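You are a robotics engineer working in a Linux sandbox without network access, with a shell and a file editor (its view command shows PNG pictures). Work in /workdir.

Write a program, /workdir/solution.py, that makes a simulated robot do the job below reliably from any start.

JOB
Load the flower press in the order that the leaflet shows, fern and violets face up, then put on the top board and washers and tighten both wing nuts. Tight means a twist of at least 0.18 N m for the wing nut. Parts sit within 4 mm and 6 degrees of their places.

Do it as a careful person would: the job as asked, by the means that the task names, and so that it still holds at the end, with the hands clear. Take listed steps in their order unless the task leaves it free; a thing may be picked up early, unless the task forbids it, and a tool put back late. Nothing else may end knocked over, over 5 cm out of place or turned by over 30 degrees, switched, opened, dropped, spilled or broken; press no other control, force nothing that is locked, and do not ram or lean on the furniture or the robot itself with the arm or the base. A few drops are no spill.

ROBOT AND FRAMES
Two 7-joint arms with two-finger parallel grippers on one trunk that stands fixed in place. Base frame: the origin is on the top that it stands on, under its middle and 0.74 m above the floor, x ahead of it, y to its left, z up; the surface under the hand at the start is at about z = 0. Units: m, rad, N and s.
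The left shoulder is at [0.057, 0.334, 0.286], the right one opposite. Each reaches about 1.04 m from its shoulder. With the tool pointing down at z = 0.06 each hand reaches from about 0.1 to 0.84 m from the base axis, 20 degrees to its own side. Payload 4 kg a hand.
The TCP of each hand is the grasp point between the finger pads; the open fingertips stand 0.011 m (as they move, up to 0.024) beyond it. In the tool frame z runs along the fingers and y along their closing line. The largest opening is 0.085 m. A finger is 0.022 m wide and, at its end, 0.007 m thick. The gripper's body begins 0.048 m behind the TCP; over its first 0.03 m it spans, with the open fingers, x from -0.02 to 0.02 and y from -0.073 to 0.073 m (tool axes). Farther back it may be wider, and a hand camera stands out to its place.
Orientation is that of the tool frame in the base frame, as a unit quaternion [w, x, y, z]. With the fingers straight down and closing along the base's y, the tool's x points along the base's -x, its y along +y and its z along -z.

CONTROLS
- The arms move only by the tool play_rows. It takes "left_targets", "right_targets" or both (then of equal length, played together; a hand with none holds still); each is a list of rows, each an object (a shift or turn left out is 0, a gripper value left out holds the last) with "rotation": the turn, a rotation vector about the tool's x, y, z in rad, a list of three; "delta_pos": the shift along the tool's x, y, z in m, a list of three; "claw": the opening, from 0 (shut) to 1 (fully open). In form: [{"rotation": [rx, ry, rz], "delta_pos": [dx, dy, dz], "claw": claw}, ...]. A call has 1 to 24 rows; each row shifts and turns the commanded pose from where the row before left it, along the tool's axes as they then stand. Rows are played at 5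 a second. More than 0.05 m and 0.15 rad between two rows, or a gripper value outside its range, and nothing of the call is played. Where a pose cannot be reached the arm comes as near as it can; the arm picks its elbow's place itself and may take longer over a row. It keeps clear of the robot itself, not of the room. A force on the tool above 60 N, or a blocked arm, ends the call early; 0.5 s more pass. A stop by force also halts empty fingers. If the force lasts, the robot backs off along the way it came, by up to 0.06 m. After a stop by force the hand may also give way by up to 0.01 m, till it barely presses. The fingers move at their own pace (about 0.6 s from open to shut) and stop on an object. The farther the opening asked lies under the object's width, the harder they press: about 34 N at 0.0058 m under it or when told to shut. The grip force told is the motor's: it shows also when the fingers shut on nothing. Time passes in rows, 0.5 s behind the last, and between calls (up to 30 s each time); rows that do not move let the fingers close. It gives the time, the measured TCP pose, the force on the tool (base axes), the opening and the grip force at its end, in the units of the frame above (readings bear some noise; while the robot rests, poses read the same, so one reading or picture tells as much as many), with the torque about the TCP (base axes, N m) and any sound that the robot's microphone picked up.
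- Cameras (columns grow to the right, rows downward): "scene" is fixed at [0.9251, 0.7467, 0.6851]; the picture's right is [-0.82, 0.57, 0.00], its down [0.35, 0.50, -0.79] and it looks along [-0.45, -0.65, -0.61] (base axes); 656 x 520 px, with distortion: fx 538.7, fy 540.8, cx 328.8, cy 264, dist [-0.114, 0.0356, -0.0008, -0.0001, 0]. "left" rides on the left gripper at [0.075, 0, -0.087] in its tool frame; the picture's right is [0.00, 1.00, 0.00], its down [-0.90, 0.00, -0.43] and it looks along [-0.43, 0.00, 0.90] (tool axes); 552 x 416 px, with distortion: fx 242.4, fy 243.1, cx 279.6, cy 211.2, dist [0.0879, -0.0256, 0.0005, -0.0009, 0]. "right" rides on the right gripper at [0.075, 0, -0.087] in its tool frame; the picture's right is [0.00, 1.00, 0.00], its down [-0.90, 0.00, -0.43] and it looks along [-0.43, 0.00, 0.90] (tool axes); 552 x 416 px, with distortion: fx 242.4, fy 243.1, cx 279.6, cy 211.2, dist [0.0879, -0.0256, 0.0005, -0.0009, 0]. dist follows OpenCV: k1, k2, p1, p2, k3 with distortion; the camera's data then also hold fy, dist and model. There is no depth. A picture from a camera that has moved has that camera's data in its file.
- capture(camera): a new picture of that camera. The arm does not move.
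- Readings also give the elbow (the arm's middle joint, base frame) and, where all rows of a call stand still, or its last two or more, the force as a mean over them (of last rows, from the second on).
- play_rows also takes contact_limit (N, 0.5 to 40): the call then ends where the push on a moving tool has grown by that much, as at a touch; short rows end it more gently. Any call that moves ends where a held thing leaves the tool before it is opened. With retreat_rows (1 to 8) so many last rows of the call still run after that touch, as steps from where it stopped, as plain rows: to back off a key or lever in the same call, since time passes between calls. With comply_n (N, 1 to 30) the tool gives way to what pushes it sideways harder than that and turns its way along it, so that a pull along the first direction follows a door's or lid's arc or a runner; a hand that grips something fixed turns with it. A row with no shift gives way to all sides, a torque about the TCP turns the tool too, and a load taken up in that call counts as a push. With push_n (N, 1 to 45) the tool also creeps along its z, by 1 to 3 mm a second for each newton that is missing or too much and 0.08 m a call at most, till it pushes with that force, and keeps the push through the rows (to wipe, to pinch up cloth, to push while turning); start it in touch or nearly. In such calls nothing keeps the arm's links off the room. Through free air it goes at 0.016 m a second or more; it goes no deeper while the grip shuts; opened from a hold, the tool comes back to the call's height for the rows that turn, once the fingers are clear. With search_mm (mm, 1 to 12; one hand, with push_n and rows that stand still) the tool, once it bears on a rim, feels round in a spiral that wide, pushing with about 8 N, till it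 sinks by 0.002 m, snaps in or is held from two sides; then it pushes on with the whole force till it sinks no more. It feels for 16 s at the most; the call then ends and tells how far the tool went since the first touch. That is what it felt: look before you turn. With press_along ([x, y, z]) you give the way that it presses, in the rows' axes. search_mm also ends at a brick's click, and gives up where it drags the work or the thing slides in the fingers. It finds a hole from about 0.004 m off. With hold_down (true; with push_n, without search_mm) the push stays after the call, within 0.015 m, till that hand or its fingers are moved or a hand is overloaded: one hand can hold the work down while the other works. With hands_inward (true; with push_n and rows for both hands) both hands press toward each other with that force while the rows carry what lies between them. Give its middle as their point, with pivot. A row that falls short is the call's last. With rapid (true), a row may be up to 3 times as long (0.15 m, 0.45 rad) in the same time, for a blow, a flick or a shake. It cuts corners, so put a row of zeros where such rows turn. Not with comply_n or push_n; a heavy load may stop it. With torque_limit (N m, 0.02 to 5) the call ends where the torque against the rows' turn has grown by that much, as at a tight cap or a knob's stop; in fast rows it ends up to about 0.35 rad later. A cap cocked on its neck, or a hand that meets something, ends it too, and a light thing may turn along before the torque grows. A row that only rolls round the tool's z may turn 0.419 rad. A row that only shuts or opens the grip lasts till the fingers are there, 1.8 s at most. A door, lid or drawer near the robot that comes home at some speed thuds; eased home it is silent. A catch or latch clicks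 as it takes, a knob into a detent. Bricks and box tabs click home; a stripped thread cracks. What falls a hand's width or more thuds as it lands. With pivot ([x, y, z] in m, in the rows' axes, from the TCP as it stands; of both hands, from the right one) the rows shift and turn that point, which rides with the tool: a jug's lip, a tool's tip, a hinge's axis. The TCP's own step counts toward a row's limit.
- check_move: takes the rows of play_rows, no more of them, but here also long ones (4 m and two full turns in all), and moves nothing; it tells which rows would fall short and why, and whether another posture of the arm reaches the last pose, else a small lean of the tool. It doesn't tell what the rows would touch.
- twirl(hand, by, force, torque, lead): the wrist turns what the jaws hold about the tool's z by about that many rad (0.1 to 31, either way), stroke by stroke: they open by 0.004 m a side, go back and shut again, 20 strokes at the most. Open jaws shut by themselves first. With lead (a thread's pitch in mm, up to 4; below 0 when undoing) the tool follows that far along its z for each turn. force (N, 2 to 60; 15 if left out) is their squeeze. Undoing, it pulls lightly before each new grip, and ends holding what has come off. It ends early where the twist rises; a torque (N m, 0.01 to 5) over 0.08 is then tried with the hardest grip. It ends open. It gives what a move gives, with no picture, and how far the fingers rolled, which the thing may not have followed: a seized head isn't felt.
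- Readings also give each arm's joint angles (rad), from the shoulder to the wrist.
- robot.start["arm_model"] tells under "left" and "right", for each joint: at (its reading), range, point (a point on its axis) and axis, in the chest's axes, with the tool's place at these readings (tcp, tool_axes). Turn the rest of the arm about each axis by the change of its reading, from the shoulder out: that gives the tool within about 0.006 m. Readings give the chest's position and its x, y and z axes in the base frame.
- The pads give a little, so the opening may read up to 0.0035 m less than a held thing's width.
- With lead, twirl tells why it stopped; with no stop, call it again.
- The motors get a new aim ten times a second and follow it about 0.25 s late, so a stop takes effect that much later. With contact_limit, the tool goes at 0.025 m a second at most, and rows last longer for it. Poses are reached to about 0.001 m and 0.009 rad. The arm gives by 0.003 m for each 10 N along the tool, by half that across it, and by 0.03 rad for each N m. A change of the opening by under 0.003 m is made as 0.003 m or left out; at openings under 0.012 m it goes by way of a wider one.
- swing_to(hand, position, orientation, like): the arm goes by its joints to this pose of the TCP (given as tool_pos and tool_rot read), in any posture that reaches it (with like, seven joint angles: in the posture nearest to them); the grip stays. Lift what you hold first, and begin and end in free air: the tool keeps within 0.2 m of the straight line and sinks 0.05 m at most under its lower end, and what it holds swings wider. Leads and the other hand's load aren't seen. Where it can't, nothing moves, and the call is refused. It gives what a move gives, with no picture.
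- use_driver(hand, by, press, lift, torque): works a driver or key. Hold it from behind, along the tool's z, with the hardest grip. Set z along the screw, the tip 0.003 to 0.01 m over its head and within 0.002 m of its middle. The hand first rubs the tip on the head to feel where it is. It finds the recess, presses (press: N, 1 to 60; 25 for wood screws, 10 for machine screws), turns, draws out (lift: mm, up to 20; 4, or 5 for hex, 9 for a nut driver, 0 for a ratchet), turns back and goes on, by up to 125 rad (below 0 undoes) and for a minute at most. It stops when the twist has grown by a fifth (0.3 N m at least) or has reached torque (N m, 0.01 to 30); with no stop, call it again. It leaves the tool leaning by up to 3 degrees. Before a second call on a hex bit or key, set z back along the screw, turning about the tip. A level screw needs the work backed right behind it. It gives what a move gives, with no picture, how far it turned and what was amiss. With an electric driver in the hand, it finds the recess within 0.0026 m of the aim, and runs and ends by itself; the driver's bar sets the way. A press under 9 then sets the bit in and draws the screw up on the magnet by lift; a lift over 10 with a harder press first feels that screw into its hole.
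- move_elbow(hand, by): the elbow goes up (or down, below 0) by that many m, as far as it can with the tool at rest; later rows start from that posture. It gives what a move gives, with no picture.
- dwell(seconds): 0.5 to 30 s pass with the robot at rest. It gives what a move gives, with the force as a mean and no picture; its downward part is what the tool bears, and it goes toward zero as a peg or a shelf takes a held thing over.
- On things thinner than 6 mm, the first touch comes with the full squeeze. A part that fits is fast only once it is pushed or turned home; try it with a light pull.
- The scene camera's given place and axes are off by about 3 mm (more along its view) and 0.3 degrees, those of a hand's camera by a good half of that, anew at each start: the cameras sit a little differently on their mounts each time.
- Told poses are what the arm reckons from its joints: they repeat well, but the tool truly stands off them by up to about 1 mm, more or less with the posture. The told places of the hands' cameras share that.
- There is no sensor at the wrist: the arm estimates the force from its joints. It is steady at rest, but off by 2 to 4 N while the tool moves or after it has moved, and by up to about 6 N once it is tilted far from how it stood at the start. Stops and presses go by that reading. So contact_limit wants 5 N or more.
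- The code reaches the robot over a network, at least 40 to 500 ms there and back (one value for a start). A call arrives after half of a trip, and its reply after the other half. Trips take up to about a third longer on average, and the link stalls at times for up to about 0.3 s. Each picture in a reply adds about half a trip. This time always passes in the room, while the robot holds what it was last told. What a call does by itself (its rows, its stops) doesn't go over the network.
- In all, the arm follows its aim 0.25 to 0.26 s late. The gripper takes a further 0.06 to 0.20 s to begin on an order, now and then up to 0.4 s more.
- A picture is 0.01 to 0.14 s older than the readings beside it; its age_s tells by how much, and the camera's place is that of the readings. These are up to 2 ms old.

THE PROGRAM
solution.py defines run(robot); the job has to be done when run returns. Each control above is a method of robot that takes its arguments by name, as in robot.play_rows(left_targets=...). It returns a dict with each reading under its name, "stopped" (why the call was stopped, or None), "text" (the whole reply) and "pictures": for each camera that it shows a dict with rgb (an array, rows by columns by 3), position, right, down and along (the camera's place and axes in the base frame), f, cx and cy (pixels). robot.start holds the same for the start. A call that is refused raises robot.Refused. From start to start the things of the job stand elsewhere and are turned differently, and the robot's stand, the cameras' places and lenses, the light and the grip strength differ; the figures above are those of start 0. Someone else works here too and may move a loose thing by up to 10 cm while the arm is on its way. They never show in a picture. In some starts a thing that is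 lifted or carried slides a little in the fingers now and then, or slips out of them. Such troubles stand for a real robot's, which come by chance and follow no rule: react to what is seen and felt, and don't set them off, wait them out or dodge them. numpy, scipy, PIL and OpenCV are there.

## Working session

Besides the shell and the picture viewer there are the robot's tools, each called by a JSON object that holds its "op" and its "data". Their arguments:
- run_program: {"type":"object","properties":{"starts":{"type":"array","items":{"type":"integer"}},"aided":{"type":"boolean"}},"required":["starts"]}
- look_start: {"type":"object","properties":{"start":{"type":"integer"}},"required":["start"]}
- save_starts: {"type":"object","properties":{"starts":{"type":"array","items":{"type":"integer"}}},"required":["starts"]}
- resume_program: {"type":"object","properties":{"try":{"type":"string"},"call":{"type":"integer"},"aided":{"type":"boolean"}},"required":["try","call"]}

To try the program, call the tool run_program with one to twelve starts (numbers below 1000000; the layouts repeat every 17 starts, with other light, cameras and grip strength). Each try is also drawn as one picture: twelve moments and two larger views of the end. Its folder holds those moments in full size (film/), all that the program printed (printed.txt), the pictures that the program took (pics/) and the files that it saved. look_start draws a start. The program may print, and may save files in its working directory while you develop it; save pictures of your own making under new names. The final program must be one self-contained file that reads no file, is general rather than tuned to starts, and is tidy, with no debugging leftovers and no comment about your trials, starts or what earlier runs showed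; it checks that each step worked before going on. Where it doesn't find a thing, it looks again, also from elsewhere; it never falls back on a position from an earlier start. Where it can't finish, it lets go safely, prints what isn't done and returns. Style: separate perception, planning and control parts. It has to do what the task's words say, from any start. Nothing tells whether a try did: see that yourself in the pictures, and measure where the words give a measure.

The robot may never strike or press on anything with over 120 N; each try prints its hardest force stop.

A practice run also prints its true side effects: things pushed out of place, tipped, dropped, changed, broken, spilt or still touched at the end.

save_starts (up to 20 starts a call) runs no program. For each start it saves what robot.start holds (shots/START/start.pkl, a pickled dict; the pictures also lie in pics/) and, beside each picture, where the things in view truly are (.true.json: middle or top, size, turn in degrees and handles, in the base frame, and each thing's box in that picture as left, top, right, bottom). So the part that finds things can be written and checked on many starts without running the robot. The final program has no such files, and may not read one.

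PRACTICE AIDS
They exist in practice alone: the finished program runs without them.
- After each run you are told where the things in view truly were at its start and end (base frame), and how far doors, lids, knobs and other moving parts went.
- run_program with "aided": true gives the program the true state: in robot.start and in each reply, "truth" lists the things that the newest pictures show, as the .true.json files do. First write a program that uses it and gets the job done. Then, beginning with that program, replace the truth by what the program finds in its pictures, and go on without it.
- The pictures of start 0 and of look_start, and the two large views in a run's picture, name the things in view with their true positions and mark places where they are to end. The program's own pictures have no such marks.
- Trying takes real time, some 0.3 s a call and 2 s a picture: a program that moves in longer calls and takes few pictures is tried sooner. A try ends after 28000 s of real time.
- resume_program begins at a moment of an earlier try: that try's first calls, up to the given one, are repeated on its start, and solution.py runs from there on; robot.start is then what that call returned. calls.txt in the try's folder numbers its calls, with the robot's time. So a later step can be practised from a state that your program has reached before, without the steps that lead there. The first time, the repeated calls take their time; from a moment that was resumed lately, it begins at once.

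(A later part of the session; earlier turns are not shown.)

```bash
cd /workdir && cat src/30_control.py
```

```text
# ======================================================================================
# Control: the arms
# ======================================================================================

MAX_ROWS = 24
TOUCH_FORCE = 7.0
PRELOAD = 0.0007                     # how far under the ground sliding fingertips are aimed
TIGHT_TWIST = 0.35                   # twice what the job asks for, as the reading is rough
LOOSE_TWIST = 0.10
FEELING_STEP = 0.08
MOST_STROKES = 24
MOST_OPTIONS = 30
PARK_BEARING, PARK_DISTANCE = 0.8, 0.38
PARK_JOINTS = [-PARK_BEARING, 0.16, 0.0, 1.51, 0.0, 1.47, 0.0]


def rows_along(poses):
    """Rows for play_rows that lead through these poses."""
    axes = tool_axes(poses)
    return [{"delta_pos": (axes[i].T @ (poses[i + 1, :3] - poses[i, :3])).tolist(),
             "rotation": Rotation.from_matrix(axes[i].T @ axes[i + 1]).as_rotvec().tolist()}
            for i in range(len(poses) - 1)]


class Arm:
    """One arm with its camera. Rows are relative to the commanded pose, so that pose is tracked here."""

    def __init__(self, robot, name, readings, layout):
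        self.robot, self.name, self.readings, self.layout = robot, name, readings, layout
        self.side = SIDES[name]
        self.kinematics = Kinematics(readings["arm_model"][name], readings["chest position"])
        self.offset = np.zeros(3)       # from the tool's readings to where its camera's told place puts it
        self.command = np.zeros(6)
        self.command = self.pose
        self.mount = np.zeros(6)        # how the camera sits off its told place
        self.held = None                # what the fingers hold, in tool axes
        self.parked = False
        self.attempt = 0                # how often the present step has failed
        self.other = None

    def reading(self, name):
        return self.readings[f"{self.name}_{name}"]

    @property
    def pose(self):
        w, x, y, z = self.reading("tool_rot")
        axes = Rotation.from_quat([x, y, z, w]).as_matrix()
        return tool_pose(self.reading("tool_pos") + self.offset, axes, self.command[3])

    @property
    def frame(self):
        return tool_frame(self.pose)

    @property
    def gap(self):
        return self.reading("finger_gap")

    @property
    def grips(self):
        return self.reading("finger_force") > 3

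    @property
    def twist(self):
        return self.reading("wrist_torque")[2]

    @property
    def joints(self):
        return np.array(self.reading("joint angles"))

    @property
    def roll(self):
        return np.pi - self.joints[6]

    def capsules(self):
        """The arm as it stands, for the other arm to keep clear of."""
        frame, root, spheres = self.frame, shoulder(self.side), hand_spheres(self.gap)[:-4]
        elbow, wrist = np.array(self.reading("elbow")), frame.to_world([0, 0, -HAND_LENGTH])
        links = [(root * [1, 1, 0], root, 0.048), (root, elbow, 0.047), (elbow, wrist, 0.047),
                 (wrist, frame.to_world([0, 0, -0.17]), 0.047)]
        return links + [(at, at, radius) for at, radius in zip(frame.to_world(spheres[:, :3]), spheres[:, 3])]

    def planner(self, gap=None, alone=False):
        """A planner for this arm; alone, it assumes that the other arm will be parked."""
        others, root = self.other.capsules(), shoulder(-self.side)
        if alone:
            others = [others[0], (root, root + [0.09, 0.0, 0.41], 0.05)]
        load = self.held if self.held and self.held.kind in LAYER_SIZE else None
        return Planner(self.side, self.kinematics, self.layout, others, gap or self.gap, load)

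    def look(self):
        view = View(self.robot.capture(camera=self.name)["pictures"][self.name])
        view.tool = TOOL_IN_CAMERA.carried_by(view.camera)
        correction = 0.5 * (view.tool.position - self.pose[:3])
        self.offset, self.command = self.offset + correction, shifted(self.command, correction)
        view.camera = view.camera.moved(self.mount[:3], self.mount[3:])
        return view.behind(*(view.tool.to_world(part) for part in finger_parts(self.gap)))

    def call(self, control, **arguments):
        try:
            reply = getattr(self.robot, control)(**arguments)
        except self.robot.Refused as refusal:
            raise Trouble(f"the {self.name} arm refused {control}: {refusal}") from refusal
        self.readings.update(reply)
        stopped = reply["stopped"] or ""
        arm = self.other if f"{self.other.name} hand" in stopped else self
        if arm.held and "left the tool" in stopped:
            kind, arm.held, self.command = arm.held.kind, None, self.pose
            raise Trouble(f"the {kind} slipped out of the {arm.name} hand")
        return reply

    def play(self, rows, **options):
        return self.call("play_rows", **{f"{self.name}_targets": rows}, **options)

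    def move(self, waypoints, gap=None, step=ROW_SHIFT, **options):
        """Moves along straight legs. Returns why the move was stopped, or None."""
        self.parked = False
        poses = path_poses([self.command, *waypoints], step)
        if len(poses) == 1:
            poses = np.array([self.command, waypoints[-1]])
        rows = rows_along(poses)
        if gap is not None:
            rows[0]["claw"] = gap / MAX_GAP
        for first in range(0, len(rows), MAX_ROWS):
            stopped = self.play(rows[first:first + MAX_ROWS], **options)["stopped"]
            self.command = poses[min(first + MAX_ROWS, len(rows))].copy()
            error = self.pose - self.command
            if stopped or np.linalg.norm(error[:3]) > 0.012 or np.abs(error[3:]).max() > 0.06:
                self.command = self.pose
                return stopped or "it fell short"
        self.command += error * np.repeat([0.9 if np.linalg.norm(error[:3]) > 0.0015 else 0.5, 0.3], 3)
        return None

    def go(self, *poses, gap=None, **options):
        """Goes straight through these nearby poses."""
        stopped = self.move([near_to(self.command, pose) for pose in poses], gap, **options)
        if stopped:
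            raise Trouble(f"the {self.name} arm was stopped: {stopped}")

    def rise(self, height, gap=None):
        self.go(raised(self.command, height), gap=gap)

    def get_clear(self):
        """Lifts the hand off the table, aslant if the way straight up is barred."""
        for aside in [np.zeros(3), *ring(0.04, 0, 8)]:
            goal = shifted(self.command, aside + (TRAVEL_HEIGHT - self.command[2]) * UP)
            if self.command[2] < TRAVEL_HEIGHT - 0.015 and (not aside.any() or self.can_follow([goal])):
                self.move([goal])

    def settle(self, pose):
        """Goes to a nearby pose as exactly as the arm can."""
        for _ in range(5):
            self.go(pose)
            error = self.pose - near_to(self.command, pose)
            if np.linalg.norm(error[:2]) < 0.0005 and abs(error[3]) < 0.006:
                break

    def lower(self, pose, step=0.005):
        """Goes down to a nearby pose, but stops at a touch. Returns how far above that pose it is."""
        self.move([near_to(self.command, pose)], step=step, contact_limit=TOUCH_FORCE)
        return self.pose[2] - pose[2]

    def feel_round(self):
        """Presses down lightly and searches in a spiral till what the hand holds sinks in."""
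        self.play([{}, {}], push_n=4, search_mm=5, press_along=(-UP @ self.frame.axes).tolist())
        self.command = self.pose

    def can_follow(self, waypoints):
        """Asks the robot whether the arm would get along this way."""
        coarseness = max(1.0, path_rows([self.command, *waypoints]) / 18)
        poses = path_poses([self.command, *waypoints], ROW_SHIFT * coarseness, ROW_TURN * coarseness)
        return len(poses) == 1 or "every row is in reach" in self.robot.check_move(
            **{f"{self.name}_targets": rows_along(poses)})["text"]

    def approaches(self, free, work=(), gap=None, alone=False):
        return self.planner(max(self.gap, gap or 0.0), alone).approaches(self.command, self.joints, free, work)

    def travel(self, *free, work=(), gap=None):
        """Goes to the first of these poses by a free way, and such that it can go on to the others and to the work."""
        self.lift_elbow()
        for waypoints in self.approaches(free, work, gap):
            if self.can_follow(waypoints):
                stopped = self.move(waypoints, gap)
                if stopped:
                    raise Trouble(f"the {self.name} arm was stopped: {stopped}")
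                return
        raise NoWay(f"the {self.name} arm finds no free way")

    def lift_elbow(self):
        """Brings an elbow that has swung aside back up."""
        sag = reference_posture(self.side, self.pose[None])[0][0] - self.reading("elbow")
        if np.linalg.norm(sag) > 0.08 and sag[2] > 0.01 and self.pose[2] > 0.08:
            self.call("move_elbow", hand=self.name, by=float(sag[2]))
            self.command = self.pose

    def park(self, on_its_own=False):
        """Takes the hand up and aside, out of the other hand's way and of the scene camera's view."""
        if self.parked:
            return
        bearing = self.side * PARK_BEARING
        place = (shoulder(self.side) + PARK_DISTANCE * heading(bearing)) * [1, 1, 0] + HIGH_TRAVEL * UP
        for roll in (np.clip(self.roll, 2.0, 2 * np.pi - 2.0), np.pi, self.roll):
            with suppress(NoWay):
                self.travel(np.array([*place, bearing + self.side * roll, 0, 0]))
                self.parked = True
                return
        if on_its_own or self.other.parked:
            self.swing_to(np.array([*place, bearing + self.side * np.pi, 0, 0]))
            self.parked = True
        else:
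            self.other.park(on_its_own=True)
            self.park()

    def swing_to(self, pose):
        """Gets out of a posture from which no way is found: up above everything, then over by the joints."""
        self.move([raised(self.command, max(0.0, HIGH_TRAVEL - self.command[2]))])
        if self.command[2] < HIGH_TRAVEL - 0.03:
            raise NoWay(f"the {self.name} arm cannot get out of the way")
        x, y, z, w = Rotation.from_matrix(tool_axes(pose)).as_quat()
        self.call("swing_to", hand=self.name, position=pose[:3].tolist(), orientation=[w, x, y, z], like=PARK_JOINTS)
        self.command = self.pose

    def set_gap(self, gap):
        self.play([{"claw": gap / MAX_GAP}])

    def shut(self, width, squeeze=0.0, pause=0):
        """Closes the fingers on something of this width, in small steps so as not to knock it away."""
        gaps = max(squeeze, width - 0.0043) + 0.0031 * np.arange(3, -1, -1)
        gaps = [*gaps[gaps < self.gap - 0.003], squeeze]
        if self.play([row for gap in gaps for row in [{"claw": gap / MAX_GAP}] + [{}] * pause])["stopped"]:
            self.set_gap(squeeze)
        self.play([{}, {}])

    def straddle(self, grasp):
        """Goes down to a grasp from just above it, with open fingers."""
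        self.go(raised(grasp.pose, 0.022), gap=grasp.opening)
        self.settle(raised(grasp.pose, 0.022))
        if self.lower(raised(grasp.pose, 0.003 * grasp.feel)) > 0.003:
            self.rise(0.05)
            raise Trouble("the fingers met something")

    def close_on(self, grasp, thing):
        """Takes hold. For a thin thing on level ground, the fingertips slide on that ground as they shut."""
        self.straddle(grasp)
        if grasp.feel:
            self.lower(raised(grasp.pose, -0.009), step=0.0015)
            self.rise(fingertip_depth(grasp.width) - fingertip_depth(grasp.opening) - PRELOAD)
        self.shut(grasp.width, grasp.squeeze, pause=3 * grasp.feel)
        self.hold(thing, grasp.pinch)
        if grasp.feel:
            self.go(raised(self.command, 0.006), step=0.002)
        if abs(self.gap - grasp.width) > 0.004 or not self.grips:
            self.held = None
            self.set_gap(grasp.opening)
            self.rise(0.05)
            raise BadGrip("the fingers did not shut on it squarely")

    def take_over(self, pose, width):
        """Goes in along the fingers and shuts them on what the other hand holds."""
        self.settle(backed(pose, 0.035))
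        blocked = self.move([near_to(self.command, pose)], step=0.005, contact_limit=TOUCH_FORCE)
        if not blocked:
            self.shut(width)
        if blocked or abs(self.gap - width) > 0.003:
            self.set_gap(width + 0.014)
            self.go(backed(self.command, 0.07))
            raise Trouble("the hand did not get hold of what the other one offered")

    def sweep(self, start, end):
        """Goes down beside a thing and pushes it along."""
        self.go(raised(start, 0.022))
        if self.lower(start) < 0.003:
            self.move([near_to(self.command, end)], step=0.005, contact_limit=TOUCH_FORCE)
            self.go(shifted(self.command, 0.004 * unit(start[:3] - end[:3])))
        self.rise(0.06)

    def drag(self, start, end):
        """Sets the shut fingertips on a flat thing and slides it, slowly enough for them to follow a slope."""
        self.go(raised(start, 0.022))
        if self.lower(raised(start, -0.012), step=0.003) < 0.024:
            self.move([shifted(self.command, end[:3] - start[:3])], step=0.0018, push_n=1.3 * TOUCH_FORCE)
            self.command = self.pose
        self.rise(0.06)

    def tug(self, start, end):
        """Takes hold of a stud and slides the press along by it."""
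        self.straddle(Grasp(start, 2 * STUD_RADIUS, TUG_GAP))
        self.shut(2 * STUD_RADIUS)
        self.move([near_to(self.command, end)], step=0.004, contact_limit=2 * TOUCH_FORCE)
        self.let_go()
        self.rise(0.06)

    def spin(self, angle, gap=None, step=0.4, **options):
        """Sets the fingers, then turns them clockwise about their axis. Returns why that was stopped, or None."""
        count = int(np.ceil(abs(angle) / step))
        rows = [{"claw": gap / MAX_GAP}] if gap is not None else []
        stopped = self.play(rows + [{"rotation": [0.0, 0.0, angle / count]}] * count, **options)["stopped"]
        self.command[3] -= angle / 2 if stopped else angle
        if stopped:
            self.command = self.pose
        return stopped

    def feels_tight(self, room, idle):
        """Turns on against a nut in small steps. Returns whether it bears well over the twist that is asked for."""
        twists = [0.0]
        for _ in range(int(room / FEELING_STEP)):
            self.spin(FEELING_STEP)
            twists.append(self.twist - idle)
            if twists[-1] > 1.5 * TIGHT_TWIST or min(twists[-2:]) > TIGHT_TWIST:
                return True
            if len(twists) > 3 and np.mean(twists[-3:]) < LOOSE_TWIST:
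                break
        return False

    def turn_tight(self, first_stroke):
        """Turns the nut between the fingers by half turns, pushing its wings, till it is tight."""
        last_yaw, idle = self.command[3] - first_stroke, [self.twist]
        for _ in range(MOST_STROKES):
            if self.command[3] < last_yaw + 0.1:
                if self.spin(self.command[3] - last_yaw - np.pi, NUT_GAP):
                    raise Trouble("the hand cannot turn back round the wing nut")
                idle.append(self.twist)
            resisted = self.spin(self.command[3] - last_yaw, 0.0, torque_limit=TIGHT_TWIST)
            if self.gap < HUB_RADIUS:
                raise NotThere("there is no wing nut between the fingers")
            if resisted or self.gap > 2 * HUB_RADIUS + 0.0015 or self.twist - np.median(idle) > 2 * LOOSE_TWIST:
                if self.feels_tight(self.command[3] - last_yaw + FEELING_TURN, np.median(idle)):
                    return
            else:
                idle.append(self.twist)
        raise Trouble("the wing nut does not get tight")

    def hold(self, thing, pinch):
        """Notes what the fingers have shut on; they have centred it."""
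        held = thing.seen_from(self.frame)
        held.position = held.position - [0, held.to_world(pinch * UP)[1], 0]
        if thing.kind == "washer":
            held = held.moved(np.zeros(3), np.arctan2(*(held.axes.T @ [-1, 0, 0])[1::-1]) * UP)
        elif thing.kind == "wing nut" and by_its_foot(held):
            flat = np.cross(UP, held.axes.T @ [0, np.sign(held.axes[1, 2]), 0])
            held = held.moved(pinch * UP, flat).moved(-pinch * UP, np.zeros(3))
        self.held = held

    def note_miss(self):
        """The held part has come down on a stud's tip, which tells how far from the camera it really is."""
        part = self.held.carried_by(self.frame)
        ray = middle_of(part) - self.frame.to_world(CAMERA_OFFSET)
        part.position = part.position + ray / ray[2] * np.clip(STUD_TOP - 0.0005 - part.position[2], -0.005, 0.005)
        self.held = part.seen_from(self.frame)

    def let_go(self, spare=0.014):
        self.held = None
        self.set_gap(min(MAX_GAP, self.gap + spare))
        self.play([{}])


@dataclass(eq=False)
class Option:
    """One way to do a step. It begins at the first of the free poses and goes on to those at the work."""
    arm: Arm
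    free: list
    work: list = field(default_factory=list)
    cost: float = 0.0
    gap: float = None
    detail: object = None


def ranked(options, together=False):
    """Yields the options whose poses the arms can take, the best first.

    Each new attempt at a step favours other arms and yaws than the one before.
    """
    @cache
    def planner(arm, gap):
        return arm.planner(gap, alone=not together)

    def price(option):
        arm = option.arm
        poses = option.free + option.work
        variety = 8 * min(arm.attempt, 3) * np.cos(poses[-1][3] + arm.side + 2.4 * arm.attempt)
        return (option.cost + variety + planner(arm, option.gap).effort(arm.command, arm.roll, option.free or poses[:1])
                + reach_strain(arm.side, poses[-1]) + 15 * (arm.parked and not arm.other.parked))

    for option in sorted(options, key=price):
        checks = planner(option.arm, option.gap)
        if all(checks.allows(np.array(poses), poses is option.work) for poses in (option.free, option.work) if poses):
            yield option


def feasible(options, together=False):
    """Yields those of these options that the arm has a way to. It does not try again near where it has failed."""
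    failed = []
    for option in options:
        arm, ends = option.arm, np.array(option.free + option.work)[[0, -1]]
        if any(other is arm and all(map(alike, ends, poses)) for other, poses in failed):
            continue
        if (next(arm.approaches(option.free, option.work, option.gap, not (together or arm.other.parked)), None)
                if option.free else arm.planner(option.gap).can_work(arm.command, arm.joints, option.work)):
            yield option
        failed.append((arm, ends))
        if len(failed) > MOST_OPTIONS:
            return


def begin(options, together=False):
    """Takes an arm to the beginning of the first of these options that it can get to, and returns that one.

    The other arm is parked first, unless the two are to work together.
    """
    for option in feasible(options, together):
        with suppress(NoWay):
            if not together:
                option.arm.other.park()
            option.arm.travel(*option.free, work=option.work, gap=option.gap)
            return option
    raise NoWay("no arm can get there")
```

```bash
cd /workdir && sed -n '245,280p' runs/044_start1707/trace.txt | cut -c1-260; echo; sed -n '232,247p;318,335p' runs/044_start1711/trace.txt | cut -c1-260; echo;  sed -n '370,382p' runs/044_start1702/trace.txt | cut -c1-260
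```

```text
 493.5 w 1002 begin  -> Opt(left [682.9 317.1  97. ][225.   0.   0.] c0) 
 493.5 w 1004 brass_spots V65 0.0120 -> (<wing nut [732.1 369.7   3.5] y0.0 t0.0 r0 s0.96>) 
 495.6 w 1007 measure_brass left <wing nut [732.4 366.6   3.5] y0.0 t0.0 r0 s0.92> [732.4 366.6  92. ][225.   0.   0.] -> <wing nut [726.3 362.6   7. ] y140.5 t87.3 r-3 s0.85> 
 501.1 w 1014 begin  -> Opt(left [674.1 416.4  92.9][-219.3    2.9    0. ] c0) 
 501.1 w 1016 brass_spots V67 0.0074 -> (<wing nut [732.4 369.   -1.1] y0.0 t0.0 r0 s1.00>) 
 503.2 w 1019 measure_brass left <wing nut [726.3 362.6   7. ] y140.5 t87.3 r-3 s0.85> [728.4 371.9  91.5][-219.3    2.9    0. ] -> <wing nut [725.7 362.6   7.4] y141.3 t92.2 r-4 s0.93> 
 511.6 w 1029 settle left [730.  370.1  48.2][-218.9    4.1    0. ] -> None err [-0.5  0.2  0.5][ 0.4 -0.  -0.1]
 513.4 w 1031 lower left [730.  370.1  26.2][-218.9    4.1    0. ] -> -0.0004 err [-0.5 -0.1 -0.4][-0.2 -0.  -0. ] F[0.6, 0.7, 0.6]
 517.0 w 1034 shut left 0.0170 0.0000 -> None gap 0.0 F 32.7 [729.6 370.   26.2][141.   4.  -0.]
 517.0 w 1034 hold left <wing nut [725.7 362.6   7.4] y141.3 t92.2 r-4 s0.93> 0.0085 -> None <wing nut [ 0.2  8.5 19.3] y180.0 t90.0 r0 s0.93>
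 519.6 w 1037 !! close_on left Grasp([730.  370.1  26.2][-218.9    4.1    0. ] feel=False c0) <wing nut [725.7 362.6   7.4] y141.3 t92.2 r-4 s0.93> BadGrip the fingers did not shut on it squarely
 519.6 w 1037 !! lift  BadGrip the fingers did not shut on it squarely
 519.6 w 1037 !! put_on_stud False wing nut BadGrip the fingers did not shut on it squarely
 525.8 w 1043 begin  -> Opt(left [446.2  18.2 115. ][45.4  0.   0. ] c0) 
 525.8 w 1044 measure_press V69 -> True <press base [445.9  19.2  20. ] y45.6 t0.0 r0 s1.00>
 525.8 w 1044 seen_on_stud (V69) wing nut 1 -> None 
 525.8 w 1044 brass_spots V69 -> () 
 531.7 w 1051 brass_spots V -> (<wing nut [786.9 304.    3.5] y0.0 t0.0 r0 s1.00>) 
 538.3 w 1059 begin  -> Opt(left [823.1 324.9 116.8][ 30.  -20.1   0. ] c14) 
 538.3 w 1060 brass_spots V71 0.0120 -> (<wing nut [790.3 304.4   3.5] y0.0 t0.0 r0 s1.00>) 
 541.2 w 1065 measure_brass left <wing nut [786.9 304.    3.5] y0.0 t0.0 r0 s1.00> [767.6 292.9  88.1][ 30.  -20.1   0. ] -> <wing nut [785.  298.8   7. ] y129.0 t84.2 r19 s0.90> 
 547.2 w 1075 begin  -> Opt(left [788.  307.2  82.1][ 50.  -17.2   0. ] c59) 
 550.4 w 1078 lower left [788.  307.2  22.1][ 50.  -17.2   0. ] -> -0.0005 err [-0.6  0.1 -0.5][ 0.3 -0.1 -0. ] F[-0.7, 0.2, 3.8]
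 556.9 w 1088 sweep left [788.  307.2  22.1][ 50.  -17.2   0. ] [717.5 366.4  22.1][ 50.  -17.2   0. ] -> None 
 556.9 w 1088 work_free <wing nut [785.  298.8   7. ] y129.0 t84.2 r19 s0.90> -> None 
 558.9 w 1091 begin  -> Opt(left [764.9 380.7 112.6][ 45.  -20.1   0. ] c14) 
 558.9 w 1092 brass_spots V73 0.0078 -> (<wing nut [752.5 344.8  -0.7] y0.0 t0.0 r0 s1.00>) 
 561.1 w 1096 measure_brass left <wing nut [728.6 346.1   7. ] y129.0 t84.2 r19 s0.90> [719.6 335.4  83.9][ 45.  -20.1   0. ] -> <wing nut [745.  339.6   6.9] y123.9 t82.8 r19 s0.90> 
 567.5 w 1106 begin  -> Opt(left [747.5 345.7  79.7][70.  0.  0.] c25) 
 571.2 w 1110 lower left [747.5 345.7  19.7][70.  0.  0.] -> -0.0005 err [-0.1 -0.2 -0.5][ 0.  -0.   0.2] F[-0.3, 0.7, 0.8]
 577.6 w 1118 sweep left [747.5 345.7  19.7][70.  0.  0.] [693.9 365.2  19.7][70.  0.  0.] -> None 
 577.6 w 1118 work_free <wing nut [745.  339.6   6.9] y123.9 t82.8 r19 s0.90> -> None 
 580.7 w 1121 begin  -> Opt(left [758.8 409.1  93. ][45.  0.  0.] c0) 
 580.7 w 1123 brass_spots V75 0.0080 -> (<wing nut [723.2 363.8  -0.5] y0.0 t0.0 r0 s1.00>) 
 582.9 w 1126 measure_brass left <wing nut [702.1 355.2   6.9] y123.9 t82.8 r19 s0.90> [709.3 359.6  88. ][45.  0.  0.] -> <wing nut [718.4 371.6   7.2] y35.2 t91.2 r17 s0.85> 
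 587.1 w 1130 settle left [721.1 363.1  48.5][35.5 -8.3  0. ] -> None err [ 0.  -0.2 -1.1][-0.1  0.  -0.4]

 429.2 w  896 @call 308 put_on_stud wing nut
 434.0 w  901 begin  -> Opt(left [657.3 406.5  97. ][150.   0.   0.] c0) 
 434.0 w  902 brass_spots V60 0.0120 -> (<wing nut [717.8 373.    3.5] y0.0 t0.0 r0 s1.00>) 
 436.7 w  906 measure_brass left <wing nut [718.  371.5   3.5] y0.0 t0.0 r0 s0.74> [718.  371.5  92. ][150.   0.   0.] -> <wing nut [708.4 374.2   7.5] y86.6 t93.0 r-7 s0.90> 
 442.2 w  912 begin  -> Opt(left [722.2 453.9  90.9][86.2  7.   0. ] c0) 
 442.2 w  914 brass_spots V62 0.0070 -> (<wing nut [717.1 372.4  -1.5] y0.0 t0.0 r0 s1.00>) 
 444.1 w  917 measure_brass left <wing nut [708.4 374.2   7.5] y86.6 t93.0 r-7 s0.90> [717.6 383.9  90.9][86.2  7.   0. ] -> <wing nut [708.4 374.3   7.4] y85.3 t92.2 r-6 s0.91> 
 448.2 w  922 settle left [717.  375.4  48.2][85.1  5.6  0. ] -> None err [ 0.2 -0.4  0.2][-0.  -0.1 -0.1]
 450.0 w  924 lower left [717.  375.4  26.2][85.1  5.6  0. ] -> -0.0009 err [-0.1  0.  -0.9][-0.  -0.1 -0.1] F[-0.2, -0.6, 1.0]
 453.2 w  928 shut left 0.0170 0.0000 -> None gap 0.0 F 34.9 [717.  375.6  25.7][85.1  5.5 -0.1]
 453.2 w  928 hold left <wing nut [708.4 374.3   7.4] y85.3 t92.2 r-6 s0.91> 0.0085 -> None <wing nut [ 0.2  8.5 18.8] y180.0 t90.0 r0 s0.91>
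 455.6 w  930 !! close_on left Grasp([717.  375.4  26.2][85.1  5.6  0. ] feel=False c0) <wing nut [708.4 374.3   7.4] y85.3 t92.2 r-6 s0.91> BadGrip the fingers did not shut on it squarely
 455.6 w  930 !! lift  BadGrip the fingers did not shut on it squarely
 455.6 w  930 !! put_on_stud False wing nut BadGrip the fingers did not shut on it squarely
 460.0 w  935 begin  -> Opt(left [444.5  21.1 115. ][45.  0.  0.] c0) 
 460.0 w  936 measure_press V64 -> True <press base [444.9  21.   20. ] y45.0 t0.0 r0 s1.00>
 611.2 w 1170 begin  -> Opt(right [ 685.6 -295.1  288.8][120.   25.2   0. ] c3) 
 611.2 w 1172 brass_spots V89 -> () 
 620.2 w 1181 begin  -> Opt(left [675.1 334.4 288.8][150.   25.2   0. ] c3) 
 620.2 w 1183 brass_spots V90 -> (<washer [738.2 436.1  11.2] y0.0 t0.0 r0 s0.92>) 
 623.7 w 1187 begin  -> Opt(left [648.4 436.1  88.1][180.   20.1   0. ] c14) 
 623.7 w 1188 brass_spots V91 0.0120 -> (<wing nut [741.8 443.7   3.5] y0.0 t0.0 r0 s1.00>) 
 625.8 w 1192 measure_brass left <washer [738.2 436.1  11.2] y0.0 t0.0 r0 s0.92> [715.9 436.1  88.1][180.   20.1   0. ] -> <wing nut [737.  450.2   3.2] y-130.8 t86.1 r19 s0.88> 
 632.7 w 1202 begin  -> Opt(left [739.7 441.6  79.7][130.   0.   0.] c43) 
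 635.5 w 1205 lower left [739.7 441.6  19.7][130.   0.   0.] -> -0.0020 err [-1.1 -0.  -2. ][-0.1  0.  -0. ] F[-0.9, -0.7, 1.9]
 642.6 w 1216 sweep left [739.7 441.6  19.7][130.   0.   0.] [696.  404.9  19.7][130.   0.   0.] -> None 
 642.6 w 1216 work_free <wing nut [737.  450.2   3.2] y-130.8 t86.1 r19 s0.88> -> None 
 644.6 w 1219 begin  -> Opt(left [659.1 465.   88.7][135.   0.   0.] c0) 
 644.6 w 1220 brass_spots V93 0.0037 -> (<wing nut [711.9 415.7  -4.8] y0.0 t0.0 r0 s1.00>) 
 647.2 w 1224 measure_brass left <wing nut [702.  420.9   3.2] y-130.8 t86.1 r19 s0.88> [708.6 415.5  83.7][135.   0.   0.] -> <wing nut [708.1 421.8  10.2] y32.3 t111.9 r-4 s0.93> 
 650.6 w 1229 begin  -> Opt(left [677.5 469.4  93.9][122.3   0.    0. ] c126) 
 650.6 w 1230 brass_spots V95 0.0070 -> (<wing nut [711.8 415.3  -1.5] y0.0 t0.0 r0 s1.00>) 
 652.5 w 1233 measure_brass left <wing nut [708.1 421.8  10.2] y32.3 t111.9 r-4 s0.93> [715.  410.2  88.9][122.3   0.    0. ] -> <wing nut [707.7 421.2  10.4] y30.9 t113.6 r4 s0.91> 
 657.0 w 1238 settle left [714.8 410.   45.9][120.9   0.    0. ] -> None err [ 0.4  0.3 -0.5][-0.2 -0.1 -0.1]

 843.5 w 1596 begin  -> Opt(right [ 683.8 -176.6   97. ][105.   0.   0.] c0) 
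 843.5 w 1597 brass_spots V96 0.0120 -> (<wing nut [ 702.6 -244.7    3.5] y0.0 t0.0 r0 s1.00>) 
 845.9 w 1601 measure_brass right <wing nut [ 701.9 -244.2    3.5] y0.0 t0.0 r0 s1.00> [ 701.9 -244.2   92. ][105.   0.   0.] -> <wing nut [ 711.8 -244.1    8.7] y-84.3 t92.6 r-17 s0.91> 
 850.2 w 1605 begin  -> Opt(right [ 699.9 -204.   117.5][-265.1  -16.9    0. ] c55) 
 850.2 w 1607 brass_spots V98 0.0084 -> (<wing nut [ 702.6 -246.3   -0.1] y0.0 t0.0 r0 s0.97>) 
 853.2 w 1611 measure_brass right <wing nut [ 711.8 -244.1    8.7] y-84.3 t92.6 r-17 s0.91> [ 705.4 -269.3   92.3][-265.1  -16.9    0. ] -> <wing nut [ 711.7 -245.3    9.1] y-84.5 t92.2 r-13 s0.87> 
 863.0 w 1622 settle right [ 703.6 -250.4   52.5][-265.   -13.3    0. ] -> None err [ 0.4 -0.4  0. ][-0.2  0.3  0.1]
 865.0 w 1624 lower right [ 703.6 -250.4   30.5][-265.   -13.3    0. ] -> -0.0004 err [-0.7 -0.4 -0.4][ 0.1 -0.1 -0.1] F[3.4, -0.1, 0.8]
 868.9 w 1631 shut right 0.0170 0.0000 -> None gap 0.0092 F 23.5 [ 703.3 -251.1   31. ][-264.9  -13.4   -0.1]
 868.9 w 1631 hold right <wing nut [ 711.7 -245.3    9.1] y-84.5 t92.2 r-13 s0.87> 0.0085 -> None <wing nut [ 0.3 -8.5 22.8] y-0.0 t90.0 r-0 s0.87>
 871.8 w 1636 !! close_on right Grasp([ 703.6 -250.4   30.5][-265.   -13.3    0. ] feel=False c30) <wing nut [ 711.7 -245.3    9.1] y-84.5 t92.2 r-13 s0.87> BadGrip the fingers did not shut on it squarely
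 871.8 w 1636 !! lift  BadGrip the fingers did not shut on it squarely
 871.8 w 1636 !! put_on_stud True wing nut BadGrip the fingers did not shut on it squarely
```

```bash
cd /workdir && for f in runs/0{36,37,38,39,40,44}_*/trace.txt; do grep -H "close_on.*wing nut" $f | grep -v " t0.0 " | sed 's/.*runs.//; s/.trace.txt.*close_on/ /; s/ J \[.*//; s/feel=False//' | cut -c1-220; done
```

```text
036_start14  left Grasp([ 199.8 -291.4   32.2][-248.5   -4.1    0. ]  c17) <wing nut [ 191.4 -293.2   13. ] y111.4 t90.2 r16 s0.92> -> None gap 0.0173 F 34.0
039_start0  right Grasp([ 500.4 -293.5   33.5][63.3 19.2  0. ]  c3) <wing nut [ 489.9 -295.4   13.6] y63.7 t91.2 r-19 s0.86> BadGrip the fingers did not shut on it squarely
039_start0  right Grasp([ 471.1 -271.3   33.5][-111.   21.    0.]  c2) <wing nut [ 465.7 -261.8   13.8] y69.0 t89.9 r21 s0.87> BadGrip the fingers did not shut on it squarely
039_start0  right Grasp([ 474.  -274.7   33.5][ 72.3 -21.2   0. ]  c1) <wing nut [ 468.  -265.5   13.9] y72.3 t90.1 r21 s0.88> BadGrip the fingers did not shut on it squarely
039_start0  right Grasp([ 478.3 -277.5   33.5][-106.6   30.     0. ]  c15) <wing nut [ 472.9 -265.9   13.4] y73.3 t90.1 r30 s0.87> BadGrip the fingers did not shut on it squarely
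039_start0  right Grasp([ 473.9 -240.6   32.8][-128.4   10.6    0. ]  c13) <wing nut [ 469.5 -232.5   13.3] y51.7 t89.6 r19 s0.92> -> None gap 0.0172 F 21.5
039_start16  left Grasp([692.4 397.1  26.2][-107.1    3.2    0. ]  c0) <wing nut [700.8 395.6   7. ] y-107.1 t89.6 r-3 s0.92> -> None gap 0.0169 F 39.0
039_start16  left Grasp([531.4  55.9  28.4][-68.1   8.5   0. ]  c27) <wing nut [538.2  61.7   7. ] y-68.9 t87.3 r-17 s0.94> -> None gap 0.0172 F 35.5
039_start7  left Grasp([733.8 376.   23.9][231.1   0.    0. ]  c109) <wing nut [724.8 364.6   7.2] y141.1 t91.6 r8 s0.85> -> None gap 0.0359 F 34.5
039_start7  left Grasp([627.3 226.9  33.1][-229.6  -13.1    0. ]  c1) <wing nut [618.  224.7  13.1] y130.2 t90.7 r13 s0.93> -> None gap 0.017 F 36.1
039_start9  left Grasp([414.1 511.7  26.3][-152.5    6.6    0. ]  c18) <wing nut [412.1 520.2   7.3] y27.3 t90.6 r19 s0.89> -> None gap 0.0172 F 33.2
039_start9  right Grasp([ 468.2 -336.2   28.7][ 64.9 -10.7   0. ]  c13) <wing nut [ 477.4 -336.6    7. ] y-115.1 t90.2 r-11 s0.84> -> None gap 0.0168 F 34.0
039_start9  left Grasp([360.2 -26.9  27.2][ 80.7 -14.7   0. ]  c1) <wing nut [369.4 -23.5   7. ] y80.5 t89.2 r15 s0.85> -> None gap 0.0172 F 29.1
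044_start1700  right Grasp([ 498.8 -296.6   32.9][63.9 11.2  0. ]  c13) <wing nut [ 489.5 -296.2   13.5] y64.0 t90.2 r-20 s0.88> -> None gap 0.0173 F 16.9
044_start1701  left Grasp([352.4 444.2  26.3][-145.2   -6.9    0. ]  c13) <wing nut [355.3 435.9   7.5] y-145.1 t92.7 r-2 s0.94> -> None gap 0.0173 F 18.8
044_start1702  left Grasp([ 15.6 232.9  25.6][-167.2   40.     0. ]  c107) <wing nut [ 35.9 237.7   9. ] y-77.2 t102.3 r4 s0.85> -> None gap 0.0359 F 23.2
044_start1702  right Grasp([ 703.6 -250.4   30.5][-265.   -13.3    0. ]  c30) <wing nut [ 711.7 -245.3    9.1] y-84.5 t92.2 r-13 s0.87> BadGrip the fingers did not shut on it squarely
044_start1702  right Grasp([ 660.6 -318.5   23.9][-120.4    0.     0. ]  c103) <wing nut [ 668.9 -304.4   10.4] y-30.4 t113.2 r-0 s0.91> -> None gap 0.0359 F 23.7
044_start1702  right Grasp([ 544.5 -169.2   32.7][-129.9    9.3    0. ]  c14) <wing nut [ 540.  -161.4   13. ] y50.2 t89.8 r18 s0.94> -> None gap 0.017 F 16.5
044_start1703  right Grasp([ 515.1 -397.4   31.5][-101.6    1.6    0. ]  c24) <wing nut [ 506.9 -395.2    9.8] y78.3 t93.5 r2 s0.67> -> None gap 0.0172 F 41.9
044_start1704  right Grasp([ 531.9 -404.1   32.8][-214.5  -10.9    0. ]  c15) <wing nut [ 533.7 -395.    13. ] y-34.7 t89.4 r-20 s0.91> -> None gap 0.0168 F 31.1
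044_start1706  left Grasp([ 248. -259.   33.][41.3 12.1  0. ]  c16) <wing nut [ 239.3 -255.2   14.1] y41.8 t91.4 r-21 s0.89> -> None gap 0.0169 F 27.0
044_start1707  left Grasp([730.  370.1  26.2][-218.9    4.1    0. ]  c0) <wing nut [725.7 362.6   7.4] y141.3 t92.2 r-4 s0.93> BadGrip the fingers did not shut on it squarely
044_start1707  left Grasp([721.1 363.1  26.5][35.5 -8.3  0. ]  c14) <wing nut [718.4 371.6   7.2] y35.2 t91.2 r17 s0.85> -> None gap 0.0172 F 41.7
044_start1708  left Grasp([ 170.8 -313.9   25.5][-191.8  -10.     0. ]  c140) <wing nut [ 188.2 -317.7   10.9] y-101.8 t117.9 r-2 s0.94> -> None gap 0.0361 F 37.5
044_start1708  left Grasp([ 319.7 -192.5   32.3][-249.7   -6.5    0. ]  c12) <wing nut [ 326.9 -187.6   13.2] y-69.3 t91.5 r-15 s0.90> -> None gap 0.0173 F 34.7
044_start1709  right Grasp([ 468.4 -333.3   28.5][ 64.9 -11.4   0. ]  c11) <wing nut [ 477.7 -333.5    7. ] y-115.1 t90.0 r-11 s0.86> -> None gap 0.0171 F 31.0
044_start1709  left Grasp([364.4 517.1  26.2][-61.9  -5.8   0. ]  c10) <wing nut [372.8 519.4   7. ] y-62.0 t90.3 r14 s0.91> -> None gap 0.0171 F 30.9
044_start1710  left Grasp([ 176.9 -287.6   26.2][-42.3   2.5   0. ]  c0) <wing nut [ 182.  -280.8    7.1] y-42.3 t90.4 r-3 s0.87> -> None gap 0.0168 F 30.8
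044_start1710  left Grasp([684.4 311.   33. ][ 37.4 -12.8   0. ]  c9) <wing nut [682.6 320.3  13.6] y36.5 t93.8 r13 s0.89> -> None gap 0.0171 F 35.0
044_start1711  left Grasp([717.  375.4  26.2][85.1  5.6  0. ]  c0) <wing nut [708.4 374.3   7.4] y85.3 t92.2 r-6 s0.91> BadGrip the fingers did not shut on it squarely
044_start1711  left Grasp([ 176.2 -271.3   25.6][258.3 -40.    0. ]  c159) <wing nut [ 172.6 -288.6    7. ] y168.3 t88.9 r2 s0.89> -> None gap 0.0361 F 42.3
044_start1711  left Grasp([714.8 410.   23.9][120.9   0.    0. ]  c129) <wing nut [707.7 421.2  10.4] y30.9 t113.6 r4 s0.91> -> None gap 0.0361 F 41.6
044_start1711  left Grasp([598.  205.7  32.4][-150.9   -7.1    0. ]  c14) <wing nut [591.8 212.   13.4] y29.8 t92.4 r-16 s0.87> -> None gap 0.0172 F 42.7
```

```bash
cd /workdir && grep -v "spin\|check:" runs/044_start1704/trace.txt | awk '$1>540' | cut -c1-230 | head -70; echo; grep -v "spin" runs/044_start1706/trace.txt | awk '$1>700 && $1<800' | cut -c1-230; echo;  grep -v "spin" runs/044_start1709/trace.txt | awk '$1>725 && $1<800' | cut -c1-230
```

```text
 591.4 w 1835     stop stopped in row 8 (right hand): the torque grew by the amount asked; the commanded pose is now the measured one
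 597.7 w 1859 feels_tight right 1.4949 0.0000 -> True 
 597.7 w 1859 turn_tight right 1.0548 -> None [447.6 -89.6  77.6][-200.7    0.1   -0.1]
 599.8 w 1889 let_go right 0.0348 -> None [ 0.1 -1.3  0.6][ 0.6 -0.1  0. ] gap 0.048
 600.8 w 1922     move_elbow None 
 605.8 w 1966 tighten False 0 -> None ======
 605.8 w 1966 @call 457 tighten 1
 612.0 w 1978 begin  -> Opt(left [448.7 -16.7 115. ][90.8  0.   0. ] c31) 
 612.0 w 1978 measure_press V85 -> True <press base [448.  -16.5  20. ] y88.0 t0.0 r0 s1.00>
 617.2 w 1984 settle left [ 394.2 -106.7   82.6][ -2.  -28.6   0. ] -> None err [-0.1  0.1 -0.6][0.2 0.  0.1]
 618.8 w 1986 lower left [ 394.2 -106.7   60.6][ -2.  -28.6   0. ] -> -0.0005 err [-0.3  0.7 -0.5][0.2 0.  0.1] F[0.9, 0.8, 0.4]
 618.8 w 1986 steady_press 1 -> left 
 624.9 w 1993 begin  -> Opt(right [450.4 -14.5 154. ][270.   0.   0.] c0) 
 626.2 w 1996 seen_on_stud (V86,V87) wing nut 1 -> <wing nut [451.8  54.7  56.7] y178.5 t0.0 r0 s0.62> 
 626.2 w 1996 measure_nut_on_stud right 1 -> <wing nut [451.8  54.7  56.7] y178.5 t0.0 r0 s0.62> 
 626.2 w 1997 !! begin  NoWay no arm can get there
 626.2 w 1997 !! tighten False 1 NoWay no arm can get there
 637.6 w 2010 begin  -> Opt(left [448.  -16.5 115. ][88.  0.  0.] c0) 
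 637.6 w 2011 measure_press V88 -> True <press base [448.2 -16.4  20. ] y88.1 t0.0 r0 s0.99>
 637.6 w 2011 seen_on_stud (V88) wing nut 1 -> <wing nut [450.7  54.6  55.8] y176.8 t0.0 r0 s0.73> 
 639.3 w 2013 begin  -> Opt(left [448.2 -16.4 115. ][88.1  0.   0. ] c36) 
 639.3 w 2013 measure_press V89 -> True <press base [448.2 -16.5  20. ] y88.1 t0.0 r0 s1.00>
 644.1 w 2019 settle left [393.  -92.5  82.6][ 13.1 -28.6  -0. ] -> None err [ 0.1  0.1 -0.2][-0.1  0.1 -0.3]
 645.7 w 2021 lower left [393.  -92.5  60.6][ 13.1 -28.6  -0. ] -> 0.0000 err [0.4 0.8 0. ][-0.1 -0.1 -0.4] F[0.7, 0.4, 0.1]
 645.7 w 2021 steady_press 1 -> left 
 651.4 w 2029 begin  -> Opt(right [380.6  55.5 154. ][180.   0.   0.] c0) 
 653.3 w 2032 seen_on_stud (V90,V91) wing nut 1 -> <wing nut [452.1  55.1  52.1] y177.7 t0.0 r0 s0.64> 
 653.3 w 2032 measure_nut_on_stud right 1 -> <wing nut [452.1  55.1  52.1] y177.7 t0.0 r0 s0.64> 
 653.3 w 2033 !! begin  NoWay no arm can get there
 653.3 w 2033 !! tighten True 1 NoWay no arm can get there
 673.0 w 2058 begin  -> Opt(right [448.2 -16.5 115. ][268.1   0.    0. ] c0) 
 673.0 w 2059 measure_press V93 -> True <press base [449.4 -16.4  20. ] y88.0 t0.0 r0 s1.00>
 673.0 w 2059 seen_on_stud (V93) wing nut 1 -> <wing nut [452.   54.5  57.2] y177.4 t0.0 r0 s0.69> 
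 675.0 w 2061 begin  -> Opt(right [449.4 -16.4 115. ][268.   0.   0.] c10) 
 675.0 w 2062 measure_press V94 -> True <press base [449.3 -16.3  20. ] y88.0 t0.0 r0 s1.00>
 682.3 w 2072     move_elbow None 
 688.7 w 2078 settle right [ 401.3 -114.5   82.6][ 73.  -28.6  -0. ] -> None err [-0.1  0.1 -1. ][-0.2  0.1 -0.4]
 690.3 w 2082 lower right [ 401.3 -114.5   60.6][ 73.  -28.6  -0. ] -> 0.0003 err [-0.7  0.3  0.3][-0.1 -0.2 -0.3] F[-1.0, 2.6, 0.3]
 690.3 w 2082 steady_press 1 -> right 
 695.1 w 2128 begin  -> Opt(left [381.8  55.7 154. ][180.   0.   0.] c0) 
 696.4 w 2143 seen_on_stud (V95,V96) wing nut 1 -> <wing nut [449.9  54.3  55.7] y178.6 t0.0 r0 s0.64> 
 696.4 w 2143 measure_nut_on_stud left 1 -> <wing nut [449.9  54.3  55.7] y178.6 t0.0 r0 s0.64> 
 698.2 w 2160 begin  -> Opt(left [449.9  54.3 118.5][178.6   0.    0. ] c2) 
 701.4 w 2185 settle left [449.9  54.3 100.5][178.6   0.    0. ] -> None err [-0.2  0.3  0.4][ 0.  -0.1  0.1]
 703.0 w 2200 lower left [449.9  54.3  78.5][178.6   0.    0. ] -> -0.0009 err [-0.7  0.  -0.9][ 0.   0.2 -0.2] F[0.6, 1.6, 2.1]
 791.1 w 2945     stop stopped in row 7 (left hand): the torque grew by the amount asked; the commanded pose is now the measured one
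 795.5 w 2960 feels_tight left 1.9056 0.0100 -> True 
 795.5 w 2960 turn_tight left 2.0698 -> None [454.9  55.2  77.7][127.2   0.4   1.2]
 797.9 w 2980 let_go left 0.0344 -> None [3.2 0.4 0.1][ 1.5 -0.   0.4] gap 0.048
 803.6 w 3033 tighten True 1 -> None ======
 803.6 w 3033 @call 557 check_nut 0
 806.5 w 3038 begin  -> Opt(right [449.3 -16.3 115. ][88.  0.  0.] c0) 
 806.5 w 3039 measure_press V97 -> True <press base [452.2 -16.6  20. ] y85.7 t0.0 r0 s1.00>
 806.5 w 3041     move_elbow None 
 809.8 w 3042 begin  -> Opt(right [411.7 -27.8 154. ][120.   0.   0.] c0) 
 811.0 w 3045 seen_on_stud (V98,V99) wing nut 0 -> <wing nut [447.  -88.6  50.4] y-178.4 t0.0 r0 s0.67> 
 811.0 w 3045 measure_nut_on_stud right 0 -> <wing nut [447.  -88.6  50.4] y-178.4 t0.0 r0 s0.67> 
 811.0 w 3045 check_nut False 0 -> None ======
 811.0 w 3045 @call 567 check_nut 1
 813.1 w 3047 begin  -> Opt(right [452.2 -16.6 115. ][85.7  0.   0. ] c0) 
 813.1 w 3048 measure_press V100 -> True <press base [452.4 -16.8  20. ] y85.7 t0.0 r0 s1.00>
 815.9 w 3051 begin  -> Opt(right [422.8 115.6 154. ][120.   0.   0.] c0) 
 817.9 w 3055 seen_on_stud (V101,V102) wing nut 1 -> <wing nut [458.3  54.8  50.5] y151.7 t0.0 r0 s0.67> 
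 817.9 w 3055 measure_nut_on_stud right 1 -> <wing nut [458.3  54.8  50.5] y151.7 t0.0 r0 s0.67> 
 817.9 w 3055 check_nut False 1 -> None ======

 704.9 w 2158 feels_tight right 0.6585 0.0600 -> True 
 704.9 w 2158 turn_tight right 3.1344 -> None [389.8 -28.1  78.3][-234.3   -0.4    0. ]
 707.3 w 2179 let_go right 0.0353 -> None [-0.1 -0.6  0.1][ 0.2 -0.2 -0.1] gap 0.0481
 708.6 w 2217     move_elbow None 
 716.3 w 2264 tighten False 0 -> None ======
 716.3 w 2264 @call 488 tighten 1
 719.8 w 2274 begin  -> Opt(left [444.5  19.6 115. ][224.9   0.    0. ] c10) 
 719.8 w 2275 measure_press V90 -> True <press base [443.2  19.8  20. ] y43.0 t0.0 r0 s1.00>
 727.2 w 2285     move_elbow None 
 731.9 w 2288 settle left [339.6 -15.6  82.6][ 28.  -28.6  -0. ] -> None err [ 0.3  0.2 -0.1][-0.1 -0.2 -0. ]
 733.7 w 2291 lower left [339.6 -15.6  60.6][ 28.  -28.6  -0. ] -> -0.0001 err [ 0.2 -0.2 -0.1][-0.1 -0.2 -0. ] F[1.5, 0.3, 2.4]
 733.7 w 2291 steady_press 1 -> left 
 740.5 w 2299 begin  -> Opt(right [495.9  -1.1 154. ][270.   0.   0.] c0) 
 742.2 w 2302 seen_on_stud (V91,V92) wing nut 1 -> <wing nut [495.   70.7  56.1] y137.8 t0.0 r0 s0.69> 
 742.2 w 2302 measure_nut_on_stud right 1 -> <wing nut [495.   70.7  56.1] y137.8 t0.0 r0 s0.69> 
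 742.2 w 2303 !! begin  NoWay no arm can get there
 742.2 w 2303 !! tighten False 1 NoWay no arm can get there
 752.5 w 2315 begin  -> Opt(left [443.2  19.8 115. ][43.  0.  0.] c0) 
 752.5 w 2316 measure_press V93 -> True <press base [442.2  19.3  20. ] y43.0 t0.0 r0 s1.00>
 752.5 w 2316 seen_on_stud (V93) wing nut 1 -> <wing nut [494.7  68.5  56.6] y138.2 t0.0 r0 s0.75> 
 752.5 w 2318     move_elbow None 
 756.6 w 2320 begin  -> Opt(left [442.2  19.3 115. ][43.  0.  0.] c10) 
 756.6 w 2321 measure_press V94 -> True <press base [441.9  19.6  20. ] y43.0 t0.0 r0 s1.00>
 761.6 w 2327 settle left [341.   -4.   82.6][ -2.  -28.6  -0. ] -> None err [ 0.2  0.2 -0.1][-0.   0.   0.3]
 763.4 w 2329 lower left [341.   -4.   60.6][ -2.  -28.6  -0. ] -> 0.0007 err [ 0.5 -0.1  0.7][-0.1  0.   0.2] F[0.1, 0.5, 3.1]
 763.4 w 2329 steady_press 1 -> left 
 769.0 w 2334 begin  -> Opt(right [433.9 103.7 154. ][150.   0.   0.] c0) 
 770.7 w 2337 seen_on_stud (V95,V96) wing nut 1 -> <wing nut [495.   70.7  56.2] y139.0 t0.0 r0 s0.67> 
 770.7 w 2337 measure_nut_on_stud right 1 -> <wing nut [495.   70.7  56.2] y139.0 t0.0 r0 s0.67> 
 772.7 w 2339 begin  -> Opt(right [495.   70.7 118.5][139.   0.   0.] c0) 
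 775.7 w 2342 settle right [495.   70.7 100.5][139.   0.   0.] -> None err [-0.3  0.4  0.1][0.2 0.2 0.1]
 777.5 w 2344 lower right [495.   70.7  78.5][139.   0.   0.] -> 0.0000 err [0.2 0.2 0. ][-0.3  0.2  0.1] F[-0.4, -0.5, 0.7]

 733.2 w 2245 feels_tight right 1.0621 -0.0800 -> True 
 733.2 w 2245 turn_tight right 0.7992 -> None [444.7  12.4  77. ][-220.8   -1.3    0.9]
 735.4 w 2267 let_go right 0.0347 -> None [ 0.2 -0.1  0.1][-0.  -0.4 -0.4] gap 0.0479
 736.6 w 2298     move_elbow None 
 743.1 w 2337 tighten False 0 -> None ======
 743.1 w 2337 @call 500 tighten 1
 752.6 w 2354 begin  -> Opt(right [448.9  81.7 115. ][89.8  0.   0. ] c10) 
 752.6 w 2354 measure_press V84 -> True <press base [449.   83.4  20. ] y88.5 t0.0 r0 s1.00>
 752.6 w 2356     move_elbow None 
 754.4 w 2356 !! steady_press 1 NoWay the right arm finds no free way
 754.4 w 2356 !! tighten False 1 NoWay the right arm finds no free way
 756.2 w 2358 begin  -> Opt(right [449.   83.4 115. ][88.5  0.   0. ] c0) 
 756.2 w 2359 measure_press V85 -> True <press base [448.5  83.3  20. ] y88.4 t0.0 r0 s1.00>
 756.2 w 2359 seen_on_stud (V85) wing nut 1 -> <wing nut [450.6 154.6  56.5] y174.5 t0.0 r0 s0.74> 
 758.8 w 2363 begin  -> Opt(right [448.5  83.3 115. ][88.4  0.   0. ] c23) 
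 758.8 w 2363 measure_press V86 -> True <press base [448.5  83.4  20. ] y88.5 t0.0 r0 s1.00>
 764.8 w 2370 settle right [403.9   6.4  82.6][ 88.5 -28.6   0. ] -> None err [ 0.1 -0.4  0.3][-0.1  0.1  0.1]
 766.5 w 2372 lower right [403.9   6.4  60.6][ 88.5 -28.6   0. ] -> 0.0002 err [-0.   0.3  0.2][ 0.1 -0.2 -0.5] F[-0.3, 1.6, 0.1]
 766.5 w 2372 steady_press 1 -> right 
 770.2 w 2377 begin  -> Opt(left [485.4  94.7 154. ][300.   0.   0.] c0) 
 771.8 w 2380 seen_on_stud (V87,V88) wing nut 1 -> <wing nut [451.1 154.3  56.6] y172.6 t0.0 r0 s0.69> 
 771.8 w 2380 measure_nut_on_stud left 1 -> <wing nut [451.1 154.3  56.6] y172.6 t0.0 r0 s0.69> 
 776.6 w 2385 begin  -> Opt(left [451.1 154.3 118.5][172.6   0.    0. ] c5) 
 778.4 w 2387 settle left [451.1 154.3 100.5][172.6   0.    0. ] -> None err [0.  0.3 0.4][ 0.  -0.   0.1]
 780.1 w 2389 lower left [451.1 154.3  78.5][172.6   0.    0. ] -> -0.0005 err [-0.3 -0.5 -0.5][ 0.  -0.1  0.1] F[0.2, -0.9, -0.2]
```

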